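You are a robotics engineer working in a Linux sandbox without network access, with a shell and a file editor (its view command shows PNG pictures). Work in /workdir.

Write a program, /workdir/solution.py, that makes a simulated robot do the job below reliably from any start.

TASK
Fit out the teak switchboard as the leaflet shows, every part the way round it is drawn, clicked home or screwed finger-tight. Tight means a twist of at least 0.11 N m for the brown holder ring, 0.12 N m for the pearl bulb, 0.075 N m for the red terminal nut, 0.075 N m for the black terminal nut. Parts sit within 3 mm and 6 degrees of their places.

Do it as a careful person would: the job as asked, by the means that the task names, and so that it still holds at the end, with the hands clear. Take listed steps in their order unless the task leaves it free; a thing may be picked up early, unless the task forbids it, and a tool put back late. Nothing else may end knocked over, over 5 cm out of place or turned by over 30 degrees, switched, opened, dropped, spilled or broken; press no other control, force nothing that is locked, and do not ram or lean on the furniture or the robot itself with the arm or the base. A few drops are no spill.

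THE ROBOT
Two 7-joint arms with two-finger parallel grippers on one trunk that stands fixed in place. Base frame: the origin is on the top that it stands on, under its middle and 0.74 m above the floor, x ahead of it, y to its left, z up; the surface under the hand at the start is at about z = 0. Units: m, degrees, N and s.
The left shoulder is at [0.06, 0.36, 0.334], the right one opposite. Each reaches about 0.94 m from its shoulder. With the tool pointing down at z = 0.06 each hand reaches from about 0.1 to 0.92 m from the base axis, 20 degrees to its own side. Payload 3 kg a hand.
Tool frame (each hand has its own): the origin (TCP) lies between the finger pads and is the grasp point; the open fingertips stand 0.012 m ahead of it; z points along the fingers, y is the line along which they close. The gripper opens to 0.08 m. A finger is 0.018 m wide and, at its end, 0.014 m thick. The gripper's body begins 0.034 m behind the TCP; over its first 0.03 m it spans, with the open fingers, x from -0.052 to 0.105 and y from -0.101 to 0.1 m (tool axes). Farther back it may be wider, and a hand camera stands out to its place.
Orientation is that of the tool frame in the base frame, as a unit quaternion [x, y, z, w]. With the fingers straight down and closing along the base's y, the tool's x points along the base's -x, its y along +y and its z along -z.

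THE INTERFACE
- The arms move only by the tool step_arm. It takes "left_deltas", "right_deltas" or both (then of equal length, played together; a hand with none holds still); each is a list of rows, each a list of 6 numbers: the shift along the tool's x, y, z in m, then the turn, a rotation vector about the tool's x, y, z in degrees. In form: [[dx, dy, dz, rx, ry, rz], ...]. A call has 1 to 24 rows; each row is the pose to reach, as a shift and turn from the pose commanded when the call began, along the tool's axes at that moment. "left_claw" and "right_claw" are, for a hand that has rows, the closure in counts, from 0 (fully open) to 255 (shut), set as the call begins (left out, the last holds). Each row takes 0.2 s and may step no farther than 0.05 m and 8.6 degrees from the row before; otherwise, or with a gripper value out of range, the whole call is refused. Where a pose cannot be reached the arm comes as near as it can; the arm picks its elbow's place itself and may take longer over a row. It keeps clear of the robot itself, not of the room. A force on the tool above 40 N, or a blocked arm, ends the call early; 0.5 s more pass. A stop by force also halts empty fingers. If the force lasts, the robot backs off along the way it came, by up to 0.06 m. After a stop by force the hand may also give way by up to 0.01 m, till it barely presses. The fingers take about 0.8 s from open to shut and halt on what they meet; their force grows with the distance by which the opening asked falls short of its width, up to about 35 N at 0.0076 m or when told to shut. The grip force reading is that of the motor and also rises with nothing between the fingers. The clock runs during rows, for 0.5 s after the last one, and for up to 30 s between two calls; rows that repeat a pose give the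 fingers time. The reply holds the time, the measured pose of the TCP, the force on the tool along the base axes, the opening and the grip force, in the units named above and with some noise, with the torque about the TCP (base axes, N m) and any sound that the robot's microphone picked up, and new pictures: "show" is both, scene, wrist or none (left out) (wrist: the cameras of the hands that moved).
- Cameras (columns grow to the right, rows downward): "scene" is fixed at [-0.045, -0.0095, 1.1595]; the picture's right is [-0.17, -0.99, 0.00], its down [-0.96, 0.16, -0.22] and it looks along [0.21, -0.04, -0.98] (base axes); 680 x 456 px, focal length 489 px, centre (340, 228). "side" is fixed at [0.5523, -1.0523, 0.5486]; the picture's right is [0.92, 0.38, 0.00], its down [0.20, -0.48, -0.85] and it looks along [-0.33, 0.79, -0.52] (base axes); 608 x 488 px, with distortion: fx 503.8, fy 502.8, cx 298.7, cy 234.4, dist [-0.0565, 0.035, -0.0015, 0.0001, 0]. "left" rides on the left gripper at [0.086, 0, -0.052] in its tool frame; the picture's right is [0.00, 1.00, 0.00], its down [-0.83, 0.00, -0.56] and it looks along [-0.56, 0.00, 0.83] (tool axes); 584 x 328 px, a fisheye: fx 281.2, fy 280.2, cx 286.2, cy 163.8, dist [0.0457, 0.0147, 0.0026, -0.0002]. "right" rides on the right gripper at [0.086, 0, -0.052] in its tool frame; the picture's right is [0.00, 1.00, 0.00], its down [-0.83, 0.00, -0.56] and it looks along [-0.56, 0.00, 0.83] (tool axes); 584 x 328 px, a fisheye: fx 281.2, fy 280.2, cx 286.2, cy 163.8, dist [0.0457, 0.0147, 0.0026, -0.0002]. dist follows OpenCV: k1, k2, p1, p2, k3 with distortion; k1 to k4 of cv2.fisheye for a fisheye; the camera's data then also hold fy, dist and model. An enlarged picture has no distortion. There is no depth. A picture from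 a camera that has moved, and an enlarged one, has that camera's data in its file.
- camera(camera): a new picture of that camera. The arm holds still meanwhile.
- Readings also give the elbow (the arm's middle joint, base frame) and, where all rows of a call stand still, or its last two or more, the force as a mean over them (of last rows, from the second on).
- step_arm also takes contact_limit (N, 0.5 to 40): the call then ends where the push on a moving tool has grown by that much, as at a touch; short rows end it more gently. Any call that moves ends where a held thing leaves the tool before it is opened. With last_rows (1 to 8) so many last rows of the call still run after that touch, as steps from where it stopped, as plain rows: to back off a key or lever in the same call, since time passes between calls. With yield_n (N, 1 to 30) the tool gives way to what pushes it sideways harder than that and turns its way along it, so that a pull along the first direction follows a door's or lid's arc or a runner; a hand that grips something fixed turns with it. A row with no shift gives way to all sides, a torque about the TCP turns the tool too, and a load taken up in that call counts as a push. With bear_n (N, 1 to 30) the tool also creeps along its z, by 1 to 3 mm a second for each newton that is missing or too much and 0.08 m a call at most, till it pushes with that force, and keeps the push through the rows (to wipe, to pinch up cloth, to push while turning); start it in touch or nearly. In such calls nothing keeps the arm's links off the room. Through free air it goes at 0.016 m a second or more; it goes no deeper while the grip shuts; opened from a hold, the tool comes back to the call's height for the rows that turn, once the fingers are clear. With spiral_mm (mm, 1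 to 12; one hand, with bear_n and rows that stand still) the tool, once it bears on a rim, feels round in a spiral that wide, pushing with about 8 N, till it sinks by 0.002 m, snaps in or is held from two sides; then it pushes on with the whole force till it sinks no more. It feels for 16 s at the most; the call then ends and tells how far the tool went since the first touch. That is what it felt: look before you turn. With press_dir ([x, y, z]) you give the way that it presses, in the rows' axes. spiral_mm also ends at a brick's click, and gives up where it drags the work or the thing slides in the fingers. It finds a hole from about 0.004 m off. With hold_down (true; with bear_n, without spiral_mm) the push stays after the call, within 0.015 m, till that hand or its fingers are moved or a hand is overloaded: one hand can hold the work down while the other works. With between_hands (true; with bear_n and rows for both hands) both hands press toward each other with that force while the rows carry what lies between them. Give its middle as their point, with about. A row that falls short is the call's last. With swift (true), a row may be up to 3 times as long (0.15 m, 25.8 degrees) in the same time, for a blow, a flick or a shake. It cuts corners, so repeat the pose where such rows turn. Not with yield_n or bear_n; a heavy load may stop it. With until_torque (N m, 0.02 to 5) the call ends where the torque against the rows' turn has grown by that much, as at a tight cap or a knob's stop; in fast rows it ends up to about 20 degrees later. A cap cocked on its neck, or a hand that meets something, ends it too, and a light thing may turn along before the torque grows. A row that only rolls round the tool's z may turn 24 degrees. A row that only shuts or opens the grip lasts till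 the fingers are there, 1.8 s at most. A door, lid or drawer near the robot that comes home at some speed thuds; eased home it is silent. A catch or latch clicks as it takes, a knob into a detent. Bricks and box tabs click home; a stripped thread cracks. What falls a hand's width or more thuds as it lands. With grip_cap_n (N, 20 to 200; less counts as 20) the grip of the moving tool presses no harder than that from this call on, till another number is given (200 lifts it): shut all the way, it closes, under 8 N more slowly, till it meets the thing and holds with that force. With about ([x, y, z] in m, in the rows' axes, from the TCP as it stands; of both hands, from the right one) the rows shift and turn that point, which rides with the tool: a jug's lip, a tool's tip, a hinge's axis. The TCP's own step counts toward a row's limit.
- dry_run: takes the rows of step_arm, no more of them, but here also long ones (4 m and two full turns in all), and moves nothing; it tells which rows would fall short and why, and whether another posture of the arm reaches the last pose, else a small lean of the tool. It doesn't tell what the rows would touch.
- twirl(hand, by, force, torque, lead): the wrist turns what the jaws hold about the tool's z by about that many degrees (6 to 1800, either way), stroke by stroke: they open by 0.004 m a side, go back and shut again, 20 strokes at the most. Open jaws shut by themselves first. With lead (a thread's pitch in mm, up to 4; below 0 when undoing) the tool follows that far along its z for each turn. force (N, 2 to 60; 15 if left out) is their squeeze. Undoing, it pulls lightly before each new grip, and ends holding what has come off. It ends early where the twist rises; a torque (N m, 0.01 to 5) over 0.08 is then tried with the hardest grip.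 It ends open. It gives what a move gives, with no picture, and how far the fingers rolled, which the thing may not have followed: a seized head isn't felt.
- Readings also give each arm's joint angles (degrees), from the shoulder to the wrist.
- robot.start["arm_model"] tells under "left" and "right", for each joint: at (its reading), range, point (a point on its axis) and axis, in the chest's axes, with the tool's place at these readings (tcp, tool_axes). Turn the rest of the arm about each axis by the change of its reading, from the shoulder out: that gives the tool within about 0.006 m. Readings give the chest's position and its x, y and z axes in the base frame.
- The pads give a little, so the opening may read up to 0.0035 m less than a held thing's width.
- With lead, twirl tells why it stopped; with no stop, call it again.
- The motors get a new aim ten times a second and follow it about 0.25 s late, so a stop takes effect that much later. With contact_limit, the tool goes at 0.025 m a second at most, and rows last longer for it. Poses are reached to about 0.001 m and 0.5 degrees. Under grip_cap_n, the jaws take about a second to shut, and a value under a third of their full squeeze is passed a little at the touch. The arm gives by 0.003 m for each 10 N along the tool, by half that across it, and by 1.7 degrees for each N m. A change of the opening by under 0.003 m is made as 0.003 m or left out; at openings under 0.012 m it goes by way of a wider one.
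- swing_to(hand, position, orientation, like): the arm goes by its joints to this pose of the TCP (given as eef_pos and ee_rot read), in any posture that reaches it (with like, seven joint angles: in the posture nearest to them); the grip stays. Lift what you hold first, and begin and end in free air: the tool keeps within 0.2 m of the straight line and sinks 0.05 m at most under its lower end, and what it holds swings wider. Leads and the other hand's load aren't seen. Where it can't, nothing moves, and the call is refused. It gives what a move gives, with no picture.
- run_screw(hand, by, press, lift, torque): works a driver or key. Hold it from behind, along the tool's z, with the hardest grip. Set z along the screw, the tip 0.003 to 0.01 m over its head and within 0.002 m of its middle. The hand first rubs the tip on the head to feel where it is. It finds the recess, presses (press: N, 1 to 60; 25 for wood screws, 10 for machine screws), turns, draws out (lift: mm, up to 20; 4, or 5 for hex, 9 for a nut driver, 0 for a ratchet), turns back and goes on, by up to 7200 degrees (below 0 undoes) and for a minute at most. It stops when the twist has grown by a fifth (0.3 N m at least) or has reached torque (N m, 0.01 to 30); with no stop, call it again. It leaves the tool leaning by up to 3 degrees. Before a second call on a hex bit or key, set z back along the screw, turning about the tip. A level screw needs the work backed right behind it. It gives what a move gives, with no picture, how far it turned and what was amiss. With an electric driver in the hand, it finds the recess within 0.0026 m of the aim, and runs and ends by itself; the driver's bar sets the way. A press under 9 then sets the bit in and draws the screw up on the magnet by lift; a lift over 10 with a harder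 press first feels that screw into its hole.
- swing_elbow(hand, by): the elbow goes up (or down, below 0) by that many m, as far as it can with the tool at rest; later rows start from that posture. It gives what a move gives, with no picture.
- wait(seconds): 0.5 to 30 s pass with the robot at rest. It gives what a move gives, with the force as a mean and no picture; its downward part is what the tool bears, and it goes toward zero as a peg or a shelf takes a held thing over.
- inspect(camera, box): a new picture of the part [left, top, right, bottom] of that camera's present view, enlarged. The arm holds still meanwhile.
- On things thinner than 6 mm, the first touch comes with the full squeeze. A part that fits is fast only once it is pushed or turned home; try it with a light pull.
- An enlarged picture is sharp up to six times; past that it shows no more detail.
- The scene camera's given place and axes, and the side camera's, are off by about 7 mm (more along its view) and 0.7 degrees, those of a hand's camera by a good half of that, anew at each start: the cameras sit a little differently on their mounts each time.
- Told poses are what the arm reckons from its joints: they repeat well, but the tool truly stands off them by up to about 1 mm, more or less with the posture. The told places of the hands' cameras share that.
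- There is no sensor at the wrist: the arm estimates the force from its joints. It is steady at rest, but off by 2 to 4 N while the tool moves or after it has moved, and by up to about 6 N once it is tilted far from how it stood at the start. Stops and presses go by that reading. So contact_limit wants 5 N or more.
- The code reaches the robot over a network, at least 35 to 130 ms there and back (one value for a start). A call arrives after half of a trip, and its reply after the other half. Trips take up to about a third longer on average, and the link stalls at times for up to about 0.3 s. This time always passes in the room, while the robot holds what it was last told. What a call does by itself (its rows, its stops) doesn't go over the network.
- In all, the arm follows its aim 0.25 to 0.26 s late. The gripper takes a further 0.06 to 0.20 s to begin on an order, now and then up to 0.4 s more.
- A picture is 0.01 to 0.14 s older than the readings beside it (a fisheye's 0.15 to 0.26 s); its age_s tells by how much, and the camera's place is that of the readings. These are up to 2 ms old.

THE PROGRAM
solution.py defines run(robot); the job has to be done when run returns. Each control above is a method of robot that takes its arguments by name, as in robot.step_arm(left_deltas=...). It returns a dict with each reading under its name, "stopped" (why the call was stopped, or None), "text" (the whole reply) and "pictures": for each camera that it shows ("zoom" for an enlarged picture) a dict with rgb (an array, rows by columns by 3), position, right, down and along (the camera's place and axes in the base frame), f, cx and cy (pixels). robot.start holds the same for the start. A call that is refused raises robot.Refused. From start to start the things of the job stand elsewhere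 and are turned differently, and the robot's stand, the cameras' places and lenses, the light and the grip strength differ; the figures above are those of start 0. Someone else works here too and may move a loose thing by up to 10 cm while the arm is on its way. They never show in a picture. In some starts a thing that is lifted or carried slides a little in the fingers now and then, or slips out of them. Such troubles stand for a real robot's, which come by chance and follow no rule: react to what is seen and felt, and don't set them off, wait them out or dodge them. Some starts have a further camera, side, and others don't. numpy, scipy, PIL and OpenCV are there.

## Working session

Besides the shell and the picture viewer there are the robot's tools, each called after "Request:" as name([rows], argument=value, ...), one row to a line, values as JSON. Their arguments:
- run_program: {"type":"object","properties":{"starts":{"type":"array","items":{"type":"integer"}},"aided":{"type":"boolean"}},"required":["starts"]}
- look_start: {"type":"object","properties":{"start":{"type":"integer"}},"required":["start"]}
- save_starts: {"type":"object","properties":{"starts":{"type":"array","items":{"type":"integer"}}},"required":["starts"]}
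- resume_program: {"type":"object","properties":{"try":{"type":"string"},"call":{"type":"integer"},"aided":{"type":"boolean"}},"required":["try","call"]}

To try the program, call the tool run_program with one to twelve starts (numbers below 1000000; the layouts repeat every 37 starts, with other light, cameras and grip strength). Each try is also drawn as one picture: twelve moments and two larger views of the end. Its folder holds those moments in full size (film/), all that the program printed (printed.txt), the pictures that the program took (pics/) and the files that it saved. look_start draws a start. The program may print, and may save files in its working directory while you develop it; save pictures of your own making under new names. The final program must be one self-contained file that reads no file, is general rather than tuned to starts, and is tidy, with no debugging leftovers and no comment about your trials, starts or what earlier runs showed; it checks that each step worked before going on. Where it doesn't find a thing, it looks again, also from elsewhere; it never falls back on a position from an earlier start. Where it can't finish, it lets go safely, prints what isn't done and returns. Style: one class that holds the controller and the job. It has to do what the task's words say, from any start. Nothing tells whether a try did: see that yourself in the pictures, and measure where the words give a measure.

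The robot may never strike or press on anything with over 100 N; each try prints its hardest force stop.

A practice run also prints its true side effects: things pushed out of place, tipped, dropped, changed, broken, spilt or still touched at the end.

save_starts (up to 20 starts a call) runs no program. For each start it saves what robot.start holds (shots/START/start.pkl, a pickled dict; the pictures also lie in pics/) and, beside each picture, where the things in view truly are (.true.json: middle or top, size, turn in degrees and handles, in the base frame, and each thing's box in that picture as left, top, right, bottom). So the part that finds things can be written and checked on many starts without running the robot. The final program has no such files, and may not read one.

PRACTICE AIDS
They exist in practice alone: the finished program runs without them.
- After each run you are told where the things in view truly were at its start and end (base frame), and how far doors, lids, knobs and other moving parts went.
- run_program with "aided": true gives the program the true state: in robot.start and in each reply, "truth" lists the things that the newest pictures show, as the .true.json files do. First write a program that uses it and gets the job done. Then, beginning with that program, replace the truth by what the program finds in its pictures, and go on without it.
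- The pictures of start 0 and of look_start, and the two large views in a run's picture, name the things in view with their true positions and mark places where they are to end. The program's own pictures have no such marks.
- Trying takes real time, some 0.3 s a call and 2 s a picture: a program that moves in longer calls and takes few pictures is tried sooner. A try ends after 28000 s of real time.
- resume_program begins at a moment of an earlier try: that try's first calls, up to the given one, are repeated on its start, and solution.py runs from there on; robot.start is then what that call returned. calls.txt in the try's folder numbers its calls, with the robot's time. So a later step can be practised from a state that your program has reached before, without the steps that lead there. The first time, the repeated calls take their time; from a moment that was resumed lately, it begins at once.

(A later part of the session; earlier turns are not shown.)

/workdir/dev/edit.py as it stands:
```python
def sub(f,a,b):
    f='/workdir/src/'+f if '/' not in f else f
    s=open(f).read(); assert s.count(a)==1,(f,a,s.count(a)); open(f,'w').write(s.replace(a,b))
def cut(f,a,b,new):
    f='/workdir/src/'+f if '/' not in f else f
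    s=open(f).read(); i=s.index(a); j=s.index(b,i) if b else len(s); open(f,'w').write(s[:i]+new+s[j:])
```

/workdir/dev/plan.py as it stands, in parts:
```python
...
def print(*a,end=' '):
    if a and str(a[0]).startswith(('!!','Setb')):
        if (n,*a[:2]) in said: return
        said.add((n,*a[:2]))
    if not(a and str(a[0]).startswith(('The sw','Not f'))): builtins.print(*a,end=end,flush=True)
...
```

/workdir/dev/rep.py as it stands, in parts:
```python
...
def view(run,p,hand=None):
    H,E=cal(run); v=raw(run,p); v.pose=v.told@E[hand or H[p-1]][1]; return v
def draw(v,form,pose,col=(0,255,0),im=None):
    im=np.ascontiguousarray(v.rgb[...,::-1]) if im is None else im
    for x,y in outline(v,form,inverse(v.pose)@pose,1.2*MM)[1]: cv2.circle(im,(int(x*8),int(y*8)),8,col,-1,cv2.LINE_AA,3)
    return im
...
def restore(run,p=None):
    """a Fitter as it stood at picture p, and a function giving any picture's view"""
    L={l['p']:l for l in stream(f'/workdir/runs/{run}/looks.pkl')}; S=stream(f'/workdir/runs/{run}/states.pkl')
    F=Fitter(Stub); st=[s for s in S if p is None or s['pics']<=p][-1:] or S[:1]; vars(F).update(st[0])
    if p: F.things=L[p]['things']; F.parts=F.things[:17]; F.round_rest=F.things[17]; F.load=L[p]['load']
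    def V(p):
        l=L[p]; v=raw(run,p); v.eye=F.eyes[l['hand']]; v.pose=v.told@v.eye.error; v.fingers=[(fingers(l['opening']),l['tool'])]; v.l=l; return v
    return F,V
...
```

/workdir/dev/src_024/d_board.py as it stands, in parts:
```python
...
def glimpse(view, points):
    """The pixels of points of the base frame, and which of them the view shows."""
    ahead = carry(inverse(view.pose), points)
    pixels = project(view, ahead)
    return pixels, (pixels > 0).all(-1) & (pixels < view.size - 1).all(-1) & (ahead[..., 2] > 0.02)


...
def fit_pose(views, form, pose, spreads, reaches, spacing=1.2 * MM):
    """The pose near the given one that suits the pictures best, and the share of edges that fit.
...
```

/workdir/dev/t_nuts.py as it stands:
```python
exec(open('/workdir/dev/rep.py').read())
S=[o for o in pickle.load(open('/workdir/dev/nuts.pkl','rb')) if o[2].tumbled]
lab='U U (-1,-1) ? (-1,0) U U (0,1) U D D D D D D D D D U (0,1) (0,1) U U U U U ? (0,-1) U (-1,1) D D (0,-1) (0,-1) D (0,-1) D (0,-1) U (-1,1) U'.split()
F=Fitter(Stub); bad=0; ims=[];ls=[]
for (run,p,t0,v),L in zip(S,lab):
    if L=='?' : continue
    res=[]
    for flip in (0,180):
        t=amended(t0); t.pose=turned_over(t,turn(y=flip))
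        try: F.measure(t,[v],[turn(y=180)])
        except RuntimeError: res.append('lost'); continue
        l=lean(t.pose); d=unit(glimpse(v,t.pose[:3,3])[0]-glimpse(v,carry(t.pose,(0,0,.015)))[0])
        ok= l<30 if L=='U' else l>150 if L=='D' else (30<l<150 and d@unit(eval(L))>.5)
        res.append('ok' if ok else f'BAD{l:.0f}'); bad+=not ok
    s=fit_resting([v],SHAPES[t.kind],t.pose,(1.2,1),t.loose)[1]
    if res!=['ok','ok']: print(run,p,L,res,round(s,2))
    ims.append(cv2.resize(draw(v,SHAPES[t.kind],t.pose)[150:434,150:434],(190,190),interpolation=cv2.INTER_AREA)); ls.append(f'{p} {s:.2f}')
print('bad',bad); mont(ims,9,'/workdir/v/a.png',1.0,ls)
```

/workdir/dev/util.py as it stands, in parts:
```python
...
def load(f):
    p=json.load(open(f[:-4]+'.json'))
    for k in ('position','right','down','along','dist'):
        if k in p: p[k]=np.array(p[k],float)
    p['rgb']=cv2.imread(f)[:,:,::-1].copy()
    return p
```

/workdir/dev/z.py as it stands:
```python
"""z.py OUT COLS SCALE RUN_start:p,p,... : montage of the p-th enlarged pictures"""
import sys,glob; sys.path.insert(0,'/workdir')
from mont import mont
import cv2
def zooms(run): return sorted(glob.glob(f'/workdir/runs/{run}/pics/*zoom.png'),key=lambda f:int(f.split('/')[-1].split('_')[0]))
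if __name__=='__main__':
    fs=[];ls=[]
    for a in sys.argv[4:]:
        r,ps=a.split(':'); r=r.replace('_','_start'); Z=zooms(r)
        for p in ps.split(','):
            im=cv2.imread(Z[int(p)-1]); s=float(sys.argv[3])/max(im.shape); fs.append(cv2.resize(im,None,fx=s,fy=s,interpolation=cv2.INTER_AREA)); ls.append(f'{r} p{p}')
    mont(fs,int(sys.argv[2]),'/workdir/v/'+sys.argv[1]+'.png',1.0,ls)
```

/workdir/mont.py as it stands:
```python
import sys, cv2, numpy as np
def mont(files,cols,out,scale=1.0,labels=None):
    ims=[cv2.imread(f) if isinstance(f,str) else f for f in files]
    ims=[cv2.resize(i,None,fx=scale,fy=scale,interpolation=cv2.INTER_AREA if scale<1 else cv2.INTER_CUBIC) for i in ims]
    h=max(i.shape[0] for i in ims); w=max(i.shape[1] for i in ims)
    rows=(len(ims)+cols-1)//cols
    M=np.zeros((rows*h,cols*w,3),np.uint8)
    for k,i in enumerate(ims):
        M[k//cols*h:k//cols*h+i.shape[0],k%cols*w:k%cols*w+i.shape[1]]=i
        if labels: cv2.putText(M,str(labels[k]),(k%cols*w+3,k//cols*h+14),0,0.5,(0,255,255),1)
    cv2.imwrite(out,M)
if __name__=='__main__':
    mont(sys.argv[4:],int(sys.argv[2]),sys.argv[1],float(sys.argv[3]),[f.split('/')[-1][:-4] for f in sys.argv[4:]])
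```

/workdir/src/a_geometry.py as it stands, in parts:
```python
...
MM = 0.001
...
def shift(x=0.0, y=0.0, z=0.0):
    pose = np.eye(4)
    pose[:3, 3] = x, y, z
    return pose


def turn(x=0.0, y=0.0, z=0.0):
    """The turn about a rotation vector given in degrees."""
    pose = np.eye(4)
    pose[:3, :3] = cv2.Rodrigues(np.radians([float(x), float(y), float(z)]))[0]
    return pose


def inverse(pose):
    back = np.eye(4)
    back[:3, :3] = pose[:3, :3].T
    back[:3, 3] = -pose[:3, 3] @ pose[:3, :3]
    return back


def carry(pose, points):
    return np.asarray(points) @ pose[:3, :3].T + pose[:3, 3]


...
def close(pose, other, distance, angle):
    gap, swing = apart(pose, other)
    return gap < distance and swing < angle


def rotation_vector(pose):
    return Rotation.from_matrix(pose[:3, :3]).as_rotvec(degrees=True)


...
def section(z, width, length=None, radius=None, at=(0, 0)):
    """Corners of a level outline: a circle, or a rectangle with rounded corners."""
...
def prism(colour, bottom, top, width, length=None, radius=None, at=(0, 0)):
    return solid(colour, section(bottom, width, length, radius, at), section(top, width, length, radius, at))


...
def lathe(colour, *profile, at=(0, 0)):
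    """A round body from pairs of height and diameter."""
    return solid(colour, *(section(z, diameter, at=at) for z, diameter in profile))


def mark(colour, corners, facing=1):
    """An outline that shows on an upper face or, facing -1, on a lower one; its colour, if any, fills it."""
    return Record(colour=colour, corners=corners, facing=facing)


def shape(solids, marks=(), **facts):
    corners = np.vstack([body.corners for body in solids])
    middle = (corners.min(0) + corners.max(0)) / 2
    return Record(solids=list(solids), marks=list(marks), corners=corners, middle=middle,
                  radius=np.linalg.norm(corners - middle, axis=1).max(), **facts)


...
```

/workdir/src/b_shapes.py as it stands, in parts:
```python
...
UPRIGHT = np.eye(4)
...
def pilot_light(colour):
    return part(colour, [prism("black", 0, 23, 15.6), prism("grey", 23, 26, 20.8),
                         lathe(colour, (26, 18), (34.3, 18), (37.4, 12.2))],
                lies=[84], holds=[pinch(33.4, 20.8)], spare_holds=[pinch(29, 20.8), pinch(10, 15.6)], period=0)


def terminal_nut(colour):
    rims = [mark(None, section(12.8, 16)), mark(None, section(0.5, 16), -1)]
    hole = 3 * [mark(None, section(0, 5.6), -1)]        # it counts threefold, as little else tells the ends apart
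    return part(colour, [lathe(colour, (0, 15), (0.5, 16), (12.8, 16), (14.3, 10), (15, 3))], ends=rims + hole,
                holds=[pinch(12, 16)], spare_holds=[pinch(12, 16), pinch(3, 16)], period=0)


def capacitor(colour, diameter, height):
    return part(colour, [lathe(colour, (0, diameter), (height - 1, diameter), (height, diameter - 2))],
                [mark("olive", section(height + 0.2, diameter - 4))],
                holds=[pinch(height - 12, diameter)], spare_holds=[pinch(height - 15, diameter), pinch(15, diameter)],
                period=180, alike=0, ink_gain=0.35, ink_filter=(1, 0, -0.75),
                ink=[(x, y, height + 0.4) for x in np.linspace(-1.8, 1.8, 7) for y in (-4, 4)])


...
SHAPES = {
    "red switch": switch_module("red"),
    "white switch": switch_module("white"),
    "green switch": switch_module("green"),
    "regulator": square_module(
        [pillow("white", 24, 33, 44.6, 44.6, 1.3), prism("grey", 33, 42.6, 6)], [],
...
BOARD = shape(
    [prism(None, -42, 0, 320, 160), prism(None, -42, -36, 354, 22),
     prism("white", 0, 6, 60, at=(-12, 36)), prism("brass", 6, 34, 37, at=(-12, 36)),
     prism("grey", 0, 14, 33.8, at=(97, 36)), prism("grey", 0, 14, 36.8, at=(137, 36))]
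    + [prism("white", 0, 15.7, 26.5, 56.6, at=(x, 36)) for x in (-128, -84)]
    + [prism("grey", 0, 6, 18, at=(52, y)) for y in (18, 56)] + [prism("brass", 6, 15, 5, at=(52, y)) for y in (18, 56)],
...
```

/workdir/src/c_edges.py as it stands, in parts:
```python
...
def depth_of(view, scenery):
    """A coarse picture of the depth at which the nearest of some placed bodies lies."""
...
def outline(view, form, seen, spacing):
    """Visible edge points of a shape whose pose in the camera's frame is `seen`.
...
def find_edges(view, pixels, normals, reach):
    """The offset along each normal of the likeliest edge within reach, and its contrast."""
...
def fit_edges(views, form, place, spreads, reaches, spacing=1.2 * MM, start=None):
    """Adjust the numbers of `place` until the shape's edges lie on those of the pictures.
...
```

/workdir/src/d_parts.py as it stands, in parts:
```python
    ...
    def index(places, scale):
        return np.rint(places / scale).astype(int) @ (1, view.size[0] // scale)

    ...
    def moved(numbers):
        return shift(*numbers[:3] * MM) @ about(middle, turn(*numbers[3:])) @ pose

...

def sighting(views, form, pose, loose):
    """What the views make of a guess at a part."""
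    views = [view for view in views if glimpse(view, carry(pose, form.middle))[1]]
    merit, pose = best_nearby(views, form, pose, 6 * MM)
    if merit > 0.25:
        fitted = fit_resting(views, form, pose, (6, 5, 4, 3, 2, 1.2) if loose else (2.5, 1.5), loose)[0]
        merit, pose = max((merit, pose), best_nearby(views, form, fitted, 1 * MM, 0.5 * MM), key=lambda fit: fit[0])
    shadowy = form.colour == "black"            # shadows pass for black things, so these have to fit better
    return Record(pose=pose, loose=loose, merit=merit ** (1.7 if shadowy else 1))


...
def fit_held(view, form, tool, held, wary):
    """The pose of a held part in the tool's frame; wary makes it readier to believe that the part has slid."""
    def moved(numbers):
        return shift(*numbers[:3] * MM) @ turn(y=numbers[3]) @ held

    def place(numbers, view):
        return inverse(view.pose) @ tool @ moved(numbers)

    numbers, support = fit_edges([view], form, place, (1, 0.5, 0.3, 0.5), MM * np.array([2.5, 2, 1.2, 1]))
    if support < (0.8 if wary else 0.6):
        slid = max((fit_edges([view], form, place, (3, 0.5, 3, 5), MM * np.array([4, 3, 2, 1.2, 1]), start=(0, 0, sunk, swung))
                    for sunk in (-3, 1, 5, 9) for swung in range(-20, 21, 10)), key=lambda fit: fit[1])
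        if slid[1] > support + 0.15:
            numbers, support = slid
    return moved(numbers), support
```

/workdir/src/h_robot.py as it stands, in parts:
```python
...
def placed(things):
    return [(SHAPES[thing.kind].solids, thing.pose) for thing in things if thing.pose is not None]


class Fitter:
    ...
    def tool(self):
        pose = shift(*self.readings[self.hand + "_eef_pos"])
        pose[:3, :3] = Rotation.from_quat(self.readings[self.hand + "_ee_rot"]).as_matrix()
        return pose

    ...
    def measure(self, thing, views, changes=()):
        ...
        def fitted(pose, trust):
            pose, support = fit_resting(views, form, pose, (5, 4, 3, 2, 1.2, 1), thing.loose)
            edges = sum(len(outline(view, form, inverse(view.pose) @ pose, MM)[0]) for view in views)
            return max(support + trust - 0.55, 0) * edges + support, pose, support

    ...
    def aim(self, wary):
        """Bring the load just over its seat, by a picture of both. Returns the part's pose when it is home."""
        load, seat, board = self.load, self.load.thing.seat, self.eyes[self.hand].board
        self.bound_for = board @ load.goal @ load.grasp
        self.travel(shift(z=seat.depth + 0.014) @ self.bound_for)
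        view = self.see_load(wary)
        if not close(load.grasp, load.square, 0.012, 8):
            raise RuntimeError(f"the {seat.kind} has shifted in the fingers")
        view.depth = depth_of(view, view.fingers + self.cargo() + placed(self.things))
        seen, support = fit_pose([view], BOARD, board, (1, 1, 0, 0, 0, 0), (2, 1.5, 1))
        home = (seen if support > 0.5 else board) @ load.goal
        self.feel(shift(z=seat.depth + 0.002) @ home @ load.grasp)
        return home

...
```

```bash
cd /workdir; cat > /tmp/d.py <<'E'
exec(open('/workdir/dev/rep.py').read())
A=pickle.load(open('/workdir/dev/aims.pkl','rb')); ims=[];ls=[]
for run in ('024_start384','024_start395'):
  F,V=restore(run,30)
  for kind in ('orange pilot light','blue pilot light','grey capacitor','blue capacitor'):
    o=[o for o in A if o.run==run and o.kind==kind][0]; v=V(o.p); l=v.l; f=SHAPES[kind]
    v.depth=depth_of(v,F.fixtures+v.fingers+placed(l['things']))
    held,s=fit_held(v,f,l['tool'],inverse(l['load'].square),False); P=l['tool']@held
    px=glimpse(v,carry(P,f.corners))[0]; c=(px.min(0)+px.max(0))/2; h=np.ptp(px,axis=0).max()/2+15; k=440/(2*h)
    im=cv2.warpAffine(np.uint8(255*(v.rgb[...,::-1]/255)**.55),np.array([[k,0,-k*(c[0]-h)],[0,k,-k*(c[1]-h)]]),(440,440),flags=cv2.INTER_CUBIC)
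    for x,y in (outline(v,f,inverse(v.pose)@P,2*MM)[1]-c+h)*k: cv2.circle(im,(int(x*8),int(y*8)),7,(0,255,0),-1,cv2.LINE_AA,3)
    ims.append(im); ls.append(kind)
mont(ims,4,'/workdir/v/a.png',1.0,ls)
E
python /tmp/d.py
```

```text
(no output)
```

View /workdir/v/a.png

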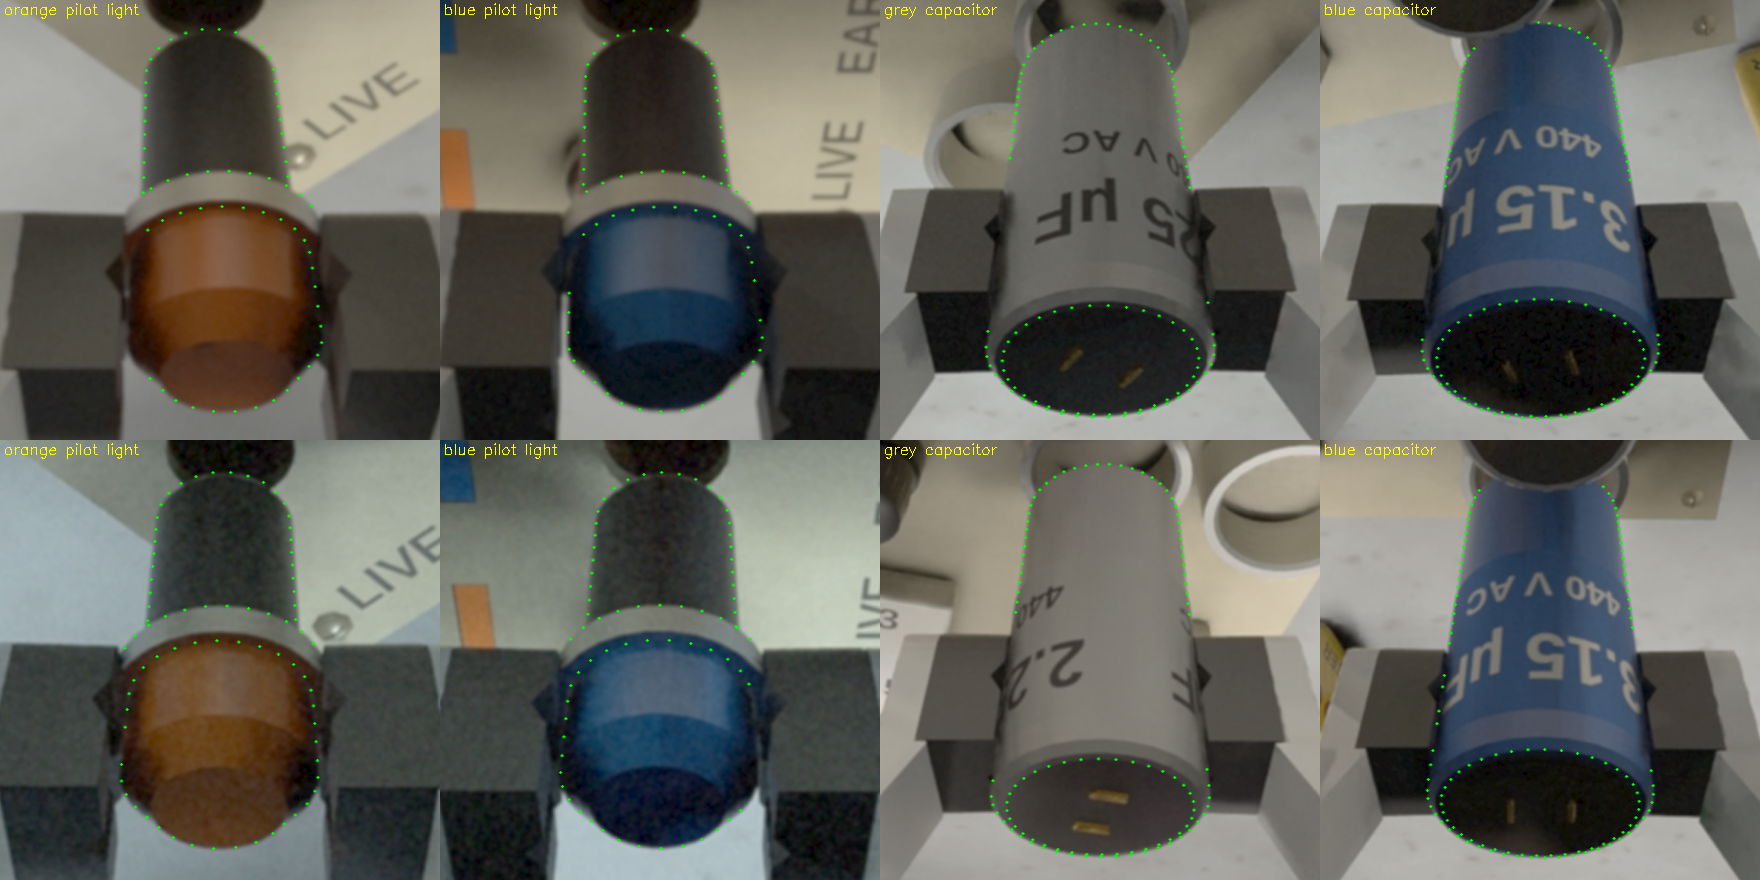

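```bash
cd /workdir; cat > /tmp/e.py <<'E'
exec(open('/workdir/dev/rep.py').read())
R=sum((pickle.load(open(f'/tmp/aims{i}.pkl','rb')) for i in (0,1)),[])
key=sys.argv[1]; D=[]
for run in sorted({o.run for o in R})[::2]:
    F,V=restore(run,30)
    for o in R:
        if o.run==run and key in o.kind and o.true is not None:
            v=V(o.p); l=v.l; v.depth=depth_of(v,F.fixtures+v.fingers+placed(l['things'])); D.append((o,v))
def score(f):
    E=[];S=[];H=[];Q=[]
    for o,v in D:
        l=v.l; held,s=fit_held(v,f,l['tool'],inverse(l['load'].square),False); d=(held-inverse(l['load'].square))[:3,3]/MM
        E.append((o.true-max(o.fits,key=lambda f:f[1])[0])@o.tool[:2,:2]+(d-o.dheld)[:2]); S.append(s); H.append([*d,rotation_vector(held@l['load'].square)[1]])
        _,px,n=outline(v,f,inverse(v.pose)@l['tool']@held,MM); off,c=find_edges(v,px,n,5); w=np.clip(c/.15,0,1); Q.append((np.minimum(off**2,9)*w).sum()/w.sum())
    return f'res {np.mean(E,0)} {np.std(E,0)} sup {np.mean(S):.3f} held {np.mean(H,0)} rms {np.sqrt(np.mean(Q)):.2f}'
if key=='pilot':
    for ch,b,z1,z2,bz,d,z3,z4,t in ((0.01,15.6,23,26,20.8,18,34.3,37.4,12.2),(1.3,15.6,23,26,20.8,18,34.3,37.4,12.2),(1.5,15.6,23,26,21,18,34,37,12.2),(1.5,15.6,23,26,21,18,34,37,13),(1.5,15.4,23,25.5,21,18,33.5,36.5,13),(2,15.6,23,26,21,18,34,37,12),(2,15.4,23.5,26,21,18,34,37,12),(2,15.4,24,27,21,18,35,38,12),(1.5,15.4,24,26.5,21,18,35,38,12)):
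        f=shape([lathe('black',(0,b-2*ch),(ch,b),(z1,b)),prism('grey',z1,z2,bz),lathe('o',(z2,d),(z3,d),(z4,t))]); print(ch,b,z1,z2,bz,d,z3,z4,t,score(f),flush=True)
else:
    d,h=(27,50) if 'grey' in key else (30,56)
    for ch,dh,m,mz in ((.01,0,4,.2),(1,0,4,.2),(1.5,0,4,.2),(2,0,4,.2),(1.5,0,3,.2),(2,0,3,.2),(2,0,3,0.6),(2,0,3,1),(3,0,3,1)):
        f=shape([lathe('c',(0,d-2*ch),(ch,d),(h+dh-1,d),(h+dh,d-2))],[mark('o',section(h+dh+mz,d-m))]); print(key,ch,dh,m,mz,score(f),flush=True)
E
export OMP_NUM_THREADS=1; python /tmp/e.py pilot > /tmp/o1 & (python /tmp/e.py "grey cap"; python /tmp/e.py "blue cap") > /tmp/o2; wait; cat /tmp/o1 /tmp/o2
```

```text
0.01 15.6 23 26 20.8 18 34.3 37.4 12.2 res [-0.8  -0.07] [0.33 0.29] sup 0.847 held [-0.26 -0.01 -0.02 -0.15] rms 1.40
1.3 15.6 23 26 20.8 18 34.3 37.4 12.2 res [-0.08 -0.06] [0.32 0.29] sup 0.829 held [ 0.46 -0.01 -0.19  0.47] rms 1.45
1.5 15.6 23 26 21 18 34 37 12.2 res [ 0.17 -0.05] [0.32 0.29] sup 0.812 held [ 0.71  0.01 -0.5   0.57] rms 1.43
1.5 15.6 23 26 21 18 34 37 13 res [ 0.07 -0.06] [0.32 0.28] sup 0.813 held [ 0.61 -0.01 -0.32  0.64] rms 1.48
1.5 15.4 23 25.5 21 18 33.5 36.5 13 res [ 0.35 -0.05] [0.41 0.31] sup 0.776 held [ 0.9   0.   -0.42  0.61] rms 1.74
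2 15.6 23 26 21 18 34 37 12 res [ 0.17 -0.04] [0.44 0.3 ] sup 0.776 held [ 0.71  0.01 -0.48  0.47] rms 1.55
2 15.4 23.5 26 21 18 34 37 12 res [ 0.76 -0.06] [0.43 0.3 ] sup 0.771 held [ 1.3  -0.   -0.38  0.57] rms 1.72
2 15.4 24 27 21 18 35 38 12 res [ 0.63 -0.07] [0.28 0.29] sup 0.855 held [ 1.17 -0.02 -0.05  0.42] rms 1.36
1.5 15.4 24 26.5 21 18 35 38 12 res [ 0.41 -0.07] [0.33 0.29] sup 0.874 held [ 0.95 -0.02 -0.    0.12] rms 1.41
grey cap 0.01 0 4 0.2 res [-1.06 -0.03] [0.36 0.36] sup 0.851 held [-0.7   0.01  0.29 -0.75] rms 1.32
grey cap 1 0 4 0.2 res [-0.34 -0.04] [0.43 0.37] sup 0.845 held [ 0.03  0.01  0.11 -0.49] rms 1.33
grey cap 1.5 0 4 0.2 res [ 0.08 -0.03] [0.42 0.37] sup 0.843 held [ 0.44  0.01 -0.01 -0.32] rms 1.38
grey cap 2 0 4 0.2 res [ 0.43 -0.03] [0.39 0.37] sup 0.844 held [ 0.79  0.01 -0.11 -0.26] rms 1.43
grey cap 1.5 0 3 0.2 res [ 0.1  -0.04] [0.4  0.38] sup 0.930 held [ 0.46  0.01 -0.05 -0.61] rms 1.01
grey cap 2 0 3 0.2 res [ 0.52 -0.04] [0.39 0.38] sup 0.932 held [ 0.88  0.01 -0.19 -0.46] rms 1.03
grey cap 2 0 3 0.6 res [ 0.37 -0.03] [0.39 0.38] sup 0.938 held [ 0.73  0.01  0.02 -0.83] rms 1.12
grey cap 2 0 3 1 res [ 0.15 -0.02] [0.42 0.39] sup 0.809 held [ 0.51  0.02  0.37 -0.86] rms 1.51
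grey cap 3 0 3 1 res [ 0.98 -0.03] [0.4  0.39] sup 0.802 held [ 1.34  0.02  0.3  -0.45] rms 1.55
blue cap 0.01 0 4 0.2 res [-1.6  -0.01] [0.32 0.42] sup 0.860 held [-0.65  0.04  0.15 -1.23] rms 1.31
blue cap 1 0 4 0.2 res [-1.06 -0.01] [0.37 0.41] sup 0.859 held [-0.1   0.05  0.01 -0.99] rms 1.34
blue cap 1.5 0 4 0.2 res [-0.78 -0.01] [0.41 0.41] sup 0.860 held [ 0.17  0.04 -0.06 -0.88] rms 1.38
blue cap 2 0 4 0.2 res [-0.61 -0.01] [0.5  0.41] sup 0.859 held [ 0.35  0.04 -0.11 -0.81] rms 1.43
blue cap 1.5 0 3 0.2 res [-0.66 -0.01] [0.38 0.39] sup 0.957 held [ 0.29  0.05 -0.02 -0.47] rms 0.95
blue cap 2 0 3 0.2 res [-0.42 -0.  ] [0.43 0.39] sup 0.962 held [ 0.54  0.05 -0.1  -0.39] rms 0.99
blue cap 2 0 3 0.6 res [-0.46 -0.  ] [0.37 0.39] sup 0.966 held [ 0.49  0.05  0.04 -0.72] rms 1.06
blue cap 2 0 3 1 res [-0.59 -0.  ] [0.4 0.4] sup 0.836 held [ 0.36  0.05  0.34 -0.86] rms 1.48
blue cap 3 0 3 1 res [ 0.04 -0.01] [0.43 0.39] sup 0.835 held [ 1.    0.05  0.39 -0.38] rms 1.51
```

```bash
cd /workdir; ls dev; python - <<'E'
exec(open('/workdir/dev/edit.py').read())
sub('b_shapes.py','[prism("black", 0, 23, 15.6), prism("grey"','[lathe("black", (0, 13), (1.3, 15.6), (23, 15.6)), prism("grey"')
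sub('b_shapes.py','''[lathe(colour, (0, diameter), (height - 1, diameter), (height, diameter - 2))],
                [mark("olive", section(height + 0.2, diameter - 4))],''','''[lathe(colour, (0, diameter - 3.4), (1.7, diameter), (height - 1, diameter), (height, diameter - 2))],
                [mark("olive", section(height + 0.2, diameter - 3))],''')
cut('d_parts.py','    if support < (0.8 if wary else 0.6):','        if slid[1] > support','''    if support < (0.8 if wary else 0.65):
        starts = [(-12 * np.sin(np.radians(swung)), 0, sunk, swung) for sunk in (-3, 1, 5, 9) for swung in range(-50, 51, 10)]
        slid = max((fit_edges([view], form, place, (5, 0.5, 3, 15), MM * np.array([4, 3, 2, 1.2, 1]), start=start)
                    for start in starts), key=lambda fit: fit[1])
''')
sub('h_robot.py','''        seen, support = fit_pose([view], BOARD, board, (1, 1, 0, 0, 0, 0), (2, 1.5, 1))
''','''        seen, support = max((fit_pose([view], BOARD, board, (1, 1, 0, 0, 0, 0), (*wide, 2, 1.5, 1)) for wide in ((), (3.5, 3))),
                            key=lambda fit: fit[1])
''')
E
cat > /tmp/f.py <<'E'
exec(open('/workdir/dev/rep.py').read()); import time
A=pickle.load(open('/workdir/dev/aims.pkl','rb')); ims=[];ls=[]
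A.append(Record(run='024_start390',p=80,held=0,kind='blue pilot light'))
for run in sorted({o.run for o in A}):
  F,V=restore(run,30)
  for o in A:
    if o.run!=run: continue
    v=V(o.p); l=v.l; f=SHAPES[o.kind]
    v.depth=depth_of(v,F.fixtures+v.fingers+placed(l['things'])); t=time.process_time()
    held,s=fit_held(v,f,l['tool'],inverse(l['load'].square),True); ch=held@l['load'].square
    if s<.72 or not close(ch,UPRIGHT,.003,3):
        print(run,o.p,o.kind,o.held,round(s,2),ch[:3,3]/MM,rotation_vector(ch)[1].round(1),round(time.process_time()-t,1)); v.rgb=np.uint8(255*(v.rgb/255)**.6); ims.append(cv2.resize(draw(v,f,l['tool']@held)[100:500,90:490],(280,280),interpolation=cv2.INTER_AREA)); ls.append(f'{run[9:]} {o.p}')
mont(ims,6,'/workdir/v/a.png',1.0,ls)
E
python /tmp/f.py
```

```text
aims.pkl
aims.py
base.py
boards.pkl
cal.pkl
cal6_left.pkl
caps.py
collect.py
collect2.py
edit.py
exp1.py
exp2.py
exp_base.py
exp_posture.py
exp_reach.py
fake.py
fitboard.py
fitparts.py
flip.py
harness.py
inkdata.py
knobs.pkl
knobs.py
lay.pkl
layouts.py
memwatch.sh
mkdata.py
mklay.py
nuts.pkl
nuts.py
ov.py
part.py
plan.py
probe.pkl
rep.py
sim.py
sol_023.py
src_023
src_024
stress.py
sum.py
t_aims.py
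t_board.py
t_close.py
t_exam.py
t_held.py
t_hunt.py
t_ink.py
t_nuts.py
t_parts.py
t_probe.py
t_probe2.py
util.py
why.py
world.py
z.py
023_start370 74 outlet 0.95 0.95 [ 0.15 -0.03  4.2 ] -0.2 0.5
023_start370 91 blue pilot light 0.87 0.92 [-1.38 -0.56 -3.41] 9.7 0.4
023_start370 95 red nut 1.0 1.0 [ 0.92  0.38 -0.63] -5.2 0.2
023_start372 126 fuse carrier 0.82 0.82 [-0.16  0.21  4.35] 0.7 0.4
023_start373 219 red nut 0.87 0.93 [ 1.25  0.25 -0.87] -4.7 0.2
023_start373 223 black nut 1.0 0.97 [ 1.23  0.28 -1.  ] -3.2 0.2
023_start374 24 red switch 0.86 0.87 [-1.2   0.34  3.44] 1.0 0.5
023_start376 47 white switch 0.86 0.86 [-0.51 -0.21  4.09] -0.5 0.5
023_start376 65 regulator 0.94 0.94 [-0.39 -0.15  5.92] 0.6 0.5
023_start376 89 red nut 1.0 1.0 [ 1.13  0.08 -1.27] -3.1 0.2
023_start378 79 black nut 0.93 0.97 [ 2.97 -0.1  -1.22] -2.5 0.2
024_start380 65 fuse carrier 0.82 0.87 [ 2.43 -0.11  6.95] -37.4 0.4
024_start380 111 red nut 0.66 1.0 [ 2.79  0.03 -2.28] -4.4 0.2
024_start380 112 red nut 1.0 1.0 [ 2.64  0.29 -2.56] -4.1 0.2
024_start380 113 red nut 1.0 1.0 [ 3.34  0.16 -2.59] -4.8 0.2
024_start383 71 green switch 0.65 0.86 [-0.29 -1.13  4.55] 0.2 0.5
024_start383 121 fuse carrier 0.86 0.85 [-1.02 -0.98  5.17] 3.0 0.4
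024_start383 216 holder ring 0.96 0.96 [-0.42 -0.42  5.57] -0.4 0.3
024_start384 80 red nut 0.94 0.94 [ 1.57 -0.49 -1.07] -4.0 0.2
024_start386 79 black nut 1.0 1.0 [ 1.71  0.22 -1.08] -3.7 0.2
024_start387 29 red switch 0.88 0.88 [-0.61  0.27  7.7 ] 0.1 0.5
024_start390 67 blue pilot light 0.6 0.89 [-6.69 -0.89  0.27] 54.3 0.4
024_start390 68 blue pilot light 0.51 0.76 [ 7.42 -0.4   6.63] -49.4 0.3
024_start390 72 blue pilot light 0.41 0.73 [ 7.06  0.   -0.48] -38.4 0.3
024_start390 76 blue pilot light 0.45 0.42 [-0.6  -0.07 -0.26] -0.1 0.4
024_start390 119 red nut 0.99 0.97 [ 3.54 -0.13 -1.62] -2.0 0.2
024_start390 80 blue pilot light 0 0.69 [ 5.99 -0.93  0.45] -41.5 0.3
024_start391 61 green switch 0.68 0.89 [-1.23  0.83  2.67] 0.9 0.5
024_start391 70 regulator 0.95 0.95 [0.1  1.2  3.99] -0.4 0.4
024_start391 87 fuse carrier 0.69 0.69 [ 0.85 -0.7   0.34] 0.2 0.4
024_start391 172 red nut 1.0 1.0 [ 3.6  -0.46  2.98] -2.8 0.2
024_start394 80 red nut 1.0 1.0 [1.99 0.55 0.11] -7.7 0.2
```

View /workdir/v/a.png

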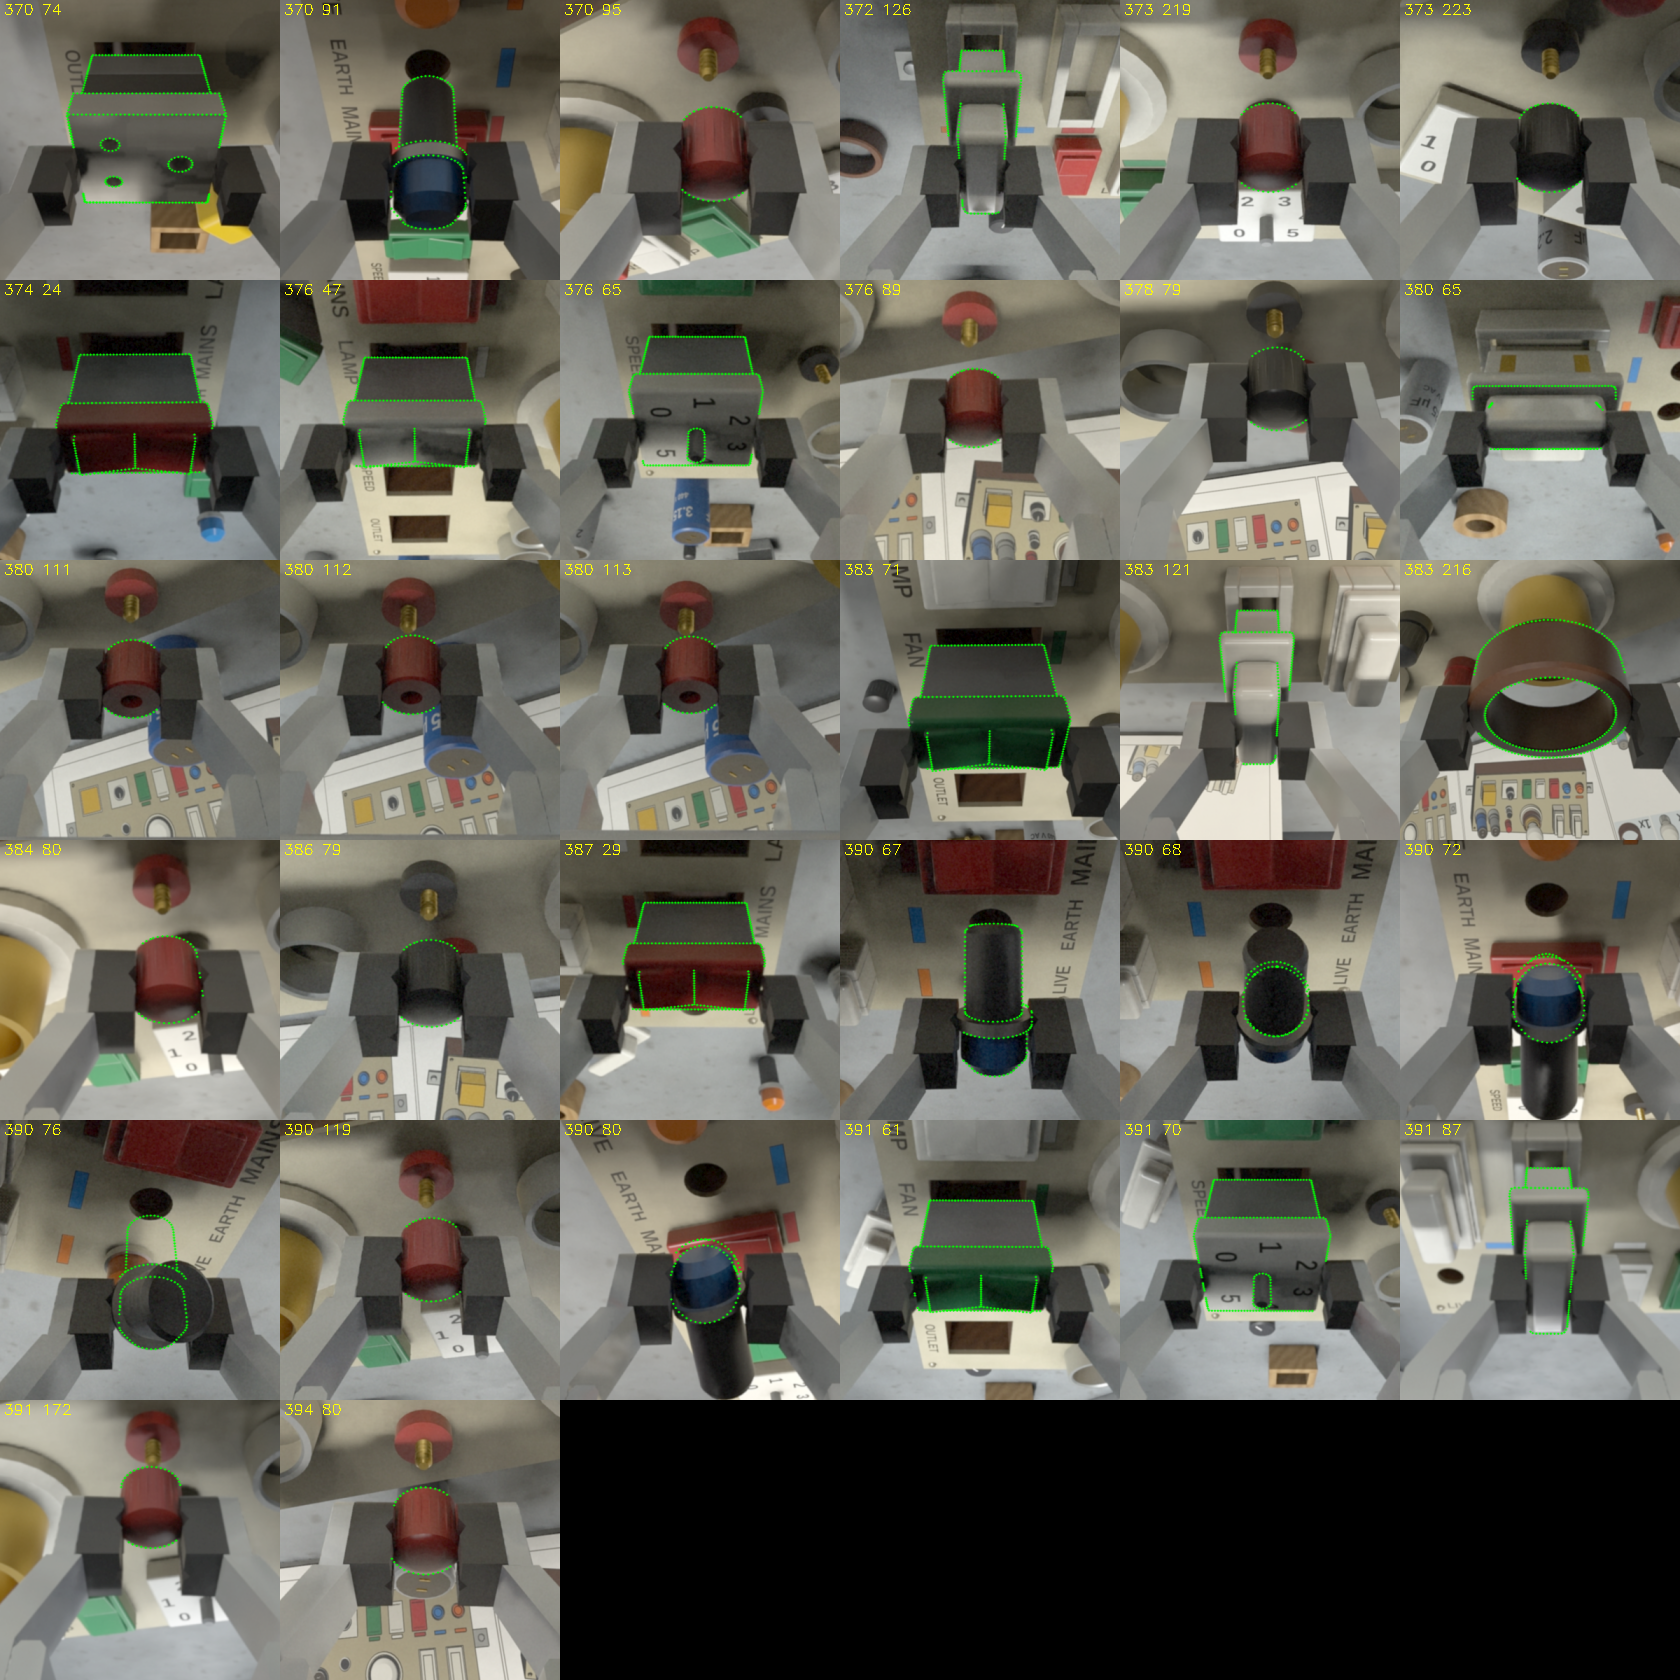

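```bash
cd /workdir; python - <<'E'
exec(open('/workdir/dev/edit.py').read())
sub('d_parts.py','''                    for start in starts), key=lambda fit: fit[1])''','''                    for start in starts), key=lambda fit: evidence([view], form, tool @ moved(fit[0]), fit[1]))''')
sub('d_parts.py','''def sighting(views''','''def evidence(views, form, pose, support):
    """How much speaks for a pose whose edges have some support: the more of them show, the more it is."""
    edges = sum(len(outline(view, form, inverse(view.pose) @ pose, MM)[0]) for view in views)
    return max(support - 0.55, 0) * edges + support


def sighting(views''')
sub('h_robot.py','''            edges = sum(len(outline(view, form, inverse(view.pose) @ pose, MM)[0]) for view in views)
            return max(support + trust - 0.55, 0) * edges + support, pose, support''','''            return evidence(views, form, pose, support + trust), pose, support''')
s=open('/tmp/e.py').read()
s=s[:s.index("if key=='pilot'")].replace("[::2]","").replace("l['load'].square),False)","l['load'].square),False) if 0 else narrow(v,f,l)")+'''
def narrow(v,f,l):
    h=inverse(l['load'].square); mv=lambda n: shift(*n[:3]*MM)@turn(y=n[3])@h
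    n,s=fit_edges([v],f,lambda n,v:inverse(v.pose)@l['tool']@mv(n),(1,.5,.3,.5),MM*np.array([2.5,2,1.2,1])); return mv(n),s
for prof in (((0,16),(12.8,16),(15,9)),((0,15),(.5,16),(12.8,16),(14.3,10),(15,3)),((0,16),(12.8,16),(14.3,10),(15,3)),((0,15),(.5,16),(12,16),(13.4,10),(14,3)),((0,15),(.5,16),(13,16),(14.4,11),(15,5)),((0,15),(.5,16),(12.8,16),(15,9)),((0,15),(.5,16),(13.2,16),(15,10)),((0,16),(13.2,16),(15,10)),((0,16),(13.5,16),(14.5,13),(15.3,7))):
    print(key,prof,score(shape([lathe('c',*prof)])),flush=True)
'''
open('/tmp/e2.py','w').write(s)
E
export OMP_NUM_THREADS=1; python /tmp/e2.py "red nut" > /tmp/o1 & python /tmp/e2.py "black nut" > /tmp/o2; wait; cat /tmp/o1 /tmp/o2; grep -h -A12 '"red terminal nut"' shots/0/pics/*scene.true.json | tr -d ' \n' | cut -c1-300
```

```text
red nut ((0, 16), (12.8, 16), (15, 9)) res [ 0.39 -0.1 ] [0.93 0.27] sup 0.956 held [ 0.27  0.12 -0.1  -0.06] rms 0.90
red nut ((0, 15), (0.5, 16), (12.8, 16), (14.3, 10), (15, 3)) res [ 0.81 -0.1 ] [0.79 0.26] sup 0.853 held [ 0.69  0.11 -0.13 -0.09] rms 1.37
red nut ((0, 16), (12.8, 16), (14.3, 10), (15, 3)) res [ 0.34 -0.1 ] [0.8  0.27] sup 0.953 held [ 0.23  0.12 -0.12 -0.09] rms 0.87
red nut ((0, 15), (0.5, 16), (12, 16), (13.4, 10), (14, 3)) res [ 0.34 -0.13] [0.79 0.35] sup 0.623 held [ 0.22  0.09  0.   -0.01] rms 1.62
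red nut ((0, 15), (0.5, 16), (13, 16), (14.4, 11), (15, 5)) res [ 0.85 -0.1 ] [0.78 0.26] sup 0.944 held [ 0.73  0.12 -0.15 -0.1 ] rms 0.99
red nut ((0, 15), (0.5, 16), (12.8, 16), (15, 9)) res [ 0.86 -0.12] [0.88 0.26] sup 0.938 held [ 0.74  0.09 -0.19 -0.07] rms 1.25
red nut ((0, 15), (0.5, 16), (13.2, 16), (15, 10)) res [ 0.78 -0.1 ] [0.79 0.27] sup 0.952 held [ 0.66  0.12 -0.01 -0.02] rms 0.82
red nut ((0, 16), (13.2, 16), (15, 10)) res [ 0.12 -0.08] [0.86 0.27] sup 0.938 held [0.   0.14 0.22 0.07] rms 0.94
red nut ((0, 16), (13.5, 16), (14.5, 13), (15.3, 7)) res [ 0.11 -0.06] [0.75 0.27] sup 0.829 held [-0.01  0.16  0.23  0.07] rms 1.54
black nut ((0, 16), (12.8, 16), (15, 9)) res [ 0.42 -0.02] [0.89 0.31] sup 0.977 held [ 0.07  0.02 -0.11 -0.07] rms 0.82
black nut ((0, 15), (0.5, 16), (12.8, 16), (14.3, 10), (15, 3)) res [ 0.89 -0.04] [0.89 0.33] sup 0.946 held [ 0.54  0.01 -0.2  -0.13] rms 1.26
black nut ((0, 16), (12.8, 16), (14.3, 10), (15, 3)) res [ 0.43 -0.01] [0.88 0.32] sup 0.979 held [ 0.07  0.03 -0.13 -0.1 ] rms 0.69
black nut ((0, 15), (0.5, 16), (12, 16), (13.4, 10), (14, 3)) res [0.5  0.09] [0.93 0.51] sup 0.632 held [ 0.14  0.13  0.   -0.01] rms 1.65
black nut ((0, 15), (0.5, 16), (13, 16), (14.4, 11), (15, 5)) res [ 0.94 -0.02] [0.87 0.32] sup 0.971 held [ 0.58  0.02 -0.16 -0.11] rms 0.79
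black nut ((0, 15), (0.5, 16), (12.8, 16), (15, 9)) res [ 0.84 -0.04] [0.88 0.32] sup 0.939 held [ 0.48  0.   -0.22 -0.09] rms 1.24
black nut ((0, 15), (0.5, 16), (13.2, 16), (15, 10)) res [ 0.87 -0.01] [0.88 0.32] sup 0.981 held [ 0.51  0.04 -0.01 -0.04] rms 0.75
black nut ((0, 16), (13.2, 16), (15, 10)) res [0.24 0.01] [0.86 0.33] sup 0.956 held [-0.11  0.05  0.21  0.06] rms 0.85
black nut ((0, 16), (13.5, 16), (14.5, 13), (15.3, 7)) res [0.28 0.  ] [0.87 0.31] sup 0.860 held [-0.08  0.05  0.27  0.08] rms 1.48
{"time_s":0.0,"things":[{"name":"redswitchmodule","centre":[0.484,0.311,0.018],"size":[0.025,0.045,0.035],"yaw":61.0,"tilt":0,"foot_top_z":[0.0,0.035],"box":[168,131,187,153]},{"name":"whiteswitchmodule","centre":[0.49,0.035,0.018],"size":[0.025,0.045,0.035],"yaw":162.0,"tilt":0,"foot_top_z":[0.0,0.
```

```bash
cd /workdir; sed -i 's/lathe(colour, (0, 15), (0.5, 16), (12.8, 16)/lathe(colour, (0, 16), (12.8, 16)/' src/b_shapes.py; export OMP_NUM_THREADS=1; python dev/t_nuts.py; python /tmp/f.py | grep -E "nut|fuse|pilot|cap|knob|bulb"; grep -A44 "PICK knob" runs/024_start394/log.txt | grep -v "^   rest" | cut -c1-175 | head -60
```

```text
019_start25 130 (0,1) ['BAD90', 'BAD90'] 0.73
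024_start391 121 (0,-1) ['BAD0', 'BAD0'] 0.76
bad 4
023_start370 91 blue pilot light 0.87 0.92 [-1.38 -0.56 -3.41] 9.7 0.3
023_start372 126 fuse carrier 0.82 0.82 [-0.16  0.21  4.35] 0.7 0.4
023_start379 84 black nut 0.94 1.0 [ 1.28  0.13 -0.7 ] -6.1 0.2
024_start380 65 fuse carrier 0.82 0.82 [0.2  0.11 5.64] 0.6 0.4
024_start380 111 red nut 0.66 1.0 [ 1.31  0.   -1.55] -3.2 0.2
024_start380 113 red nut 1.0 1.0 [ 1.84  0.1  -1.9 ] -3.4 0.2
024_start383 121 fuse carrier 0.86 0.85 [-1.02 -0.98  5.17] 3.0 0.4
024_start390 67 blue pilot light 0.6 0.89 [-6.69 -0.89  0.27] 54.3 0.4
024_start390 68 blue pilot light 0.51 0.76 [ 7.42 -0.4   6.63] -49.4 0.4
024_start390 72 blue pilot light 0.41 0.73 [ 7.06  0.   -0.48] -38.4 0.4
024_start390 76 blue pilot light 0.45 0.42 [-0.6  -0.07 -0.26] -0.1 0.4
024_start390 80 blue pilot light 0 0.69 [ 5.99 -0.93  0.45] -41.5 0.3
024_start391 87 fuse carrier 0.69 0.69 [ 0.85 -0.7   0.34] 0.2 0.4
024_start391 172 red nut 1.0 1.0 [ 2.25 -0.45  3.54] -0.8 0.2
[567 p106 1297s] PICK knob right fit 2.6 cpu 55
[580 p108 1326s]   measured 
   ink 44 0.54
[580 p108 1326s]   measured 
[584 p109 1330s]   measured 
[587 p109 1336s]   took right 21.6 lean 0 [  -3   11   -2  161    4    7 -121]
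   held [ 1.   0.1 -0.1] -0.2 0.97
[591 p110 1344s]   load 
   board [-0.4  0.3] 0.85
[593 p110 1356s]    step_arm bear the force on the tool passed its limit at 43 N (the readings are from after the stop) ['heard: pop']  [ 289.8 -132.5   66.3] 21.6
[594 p110 1357s]    step_arm bear the force on the tool passed its limit at 41 N (the readings are from after the stop) ['heard: snap, snap']  [ 290.  -132.6   63.2] 21.6
[595 p110 1360s]    step_arm bear  ['heard: pop']  [ 290.5 -132.1   64.5] 21.6
[595 p110 1360s]   let go [ 289.1 -132.    51.8] off [ 0.6  0.2 -2.7] [ -6   7  42 166 -34   9  90]
[599 p110 1366s]    step_arm  the force on the tool passed its limit at 68 N (the readings are from after the stop) ['heard: snap']  [ 289.9 -130.    80.4] 0.5
[600 p110 1367s]    step_arm bear the force on the tool passed its limit at 56 N (the readings are from after the stop) []  [ 290.4 -129.2   80.6] 0.0
[601 p110 1370s]    step_arm bear  []  [ 290.4 -129.3   80.6] 0.0
[602 p110 1372s] PICK holder ring right fit 1.2 cpu 55
[609 p112 1383s]   measured 
[614 p113 1389s]   measured 
[617 p113 1395s]   took right 47.3 lean 0 [ 60  18  12 148 -15  14  56]
   held [-0.5 -0.6  0.2] -0.6 0.91
[621 p114 1403s]   load 
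   board [0.4 0. ] 0.72
[623 p114 1408s]    step_arm  the force on the tool changed by as much as was asked []  [365.8 -68.3  72.4] 47.3
[624 p114 1468s]    twirl   [] 990.0 [365.2 -67.6  68.1] 72.0
[625 p114 1494s]    twirl  the twist at the wrist rose to the torque asked for [] 85.0 [365.4 -68.4  67.1] 71.3
[626 p114 1496s] PICK bulb right fit 0.9 cpu 59
[633 p116 1506s]   measured 
[637 p117 1510s]   measured 
[640 p117 1517s]   took right 42.0 lean 0 [ 60  54  11  72 -11  54  14]
   held [-0.2 -0.5  0.2] -0.4 0.83
[643 p118 1522s]   load 
   board [0.3 0.3] 0.77
[645 p118 1526s]    step_arm  the force on the tool changed by as much as was asked []  [365.4 -68.3 114.4] 42.0
[646 p118 1593s]    twirl  the twist at the wrist rose to the torque asked for [] 892.0 [365.2 -68.4 104.5] 64.3
```

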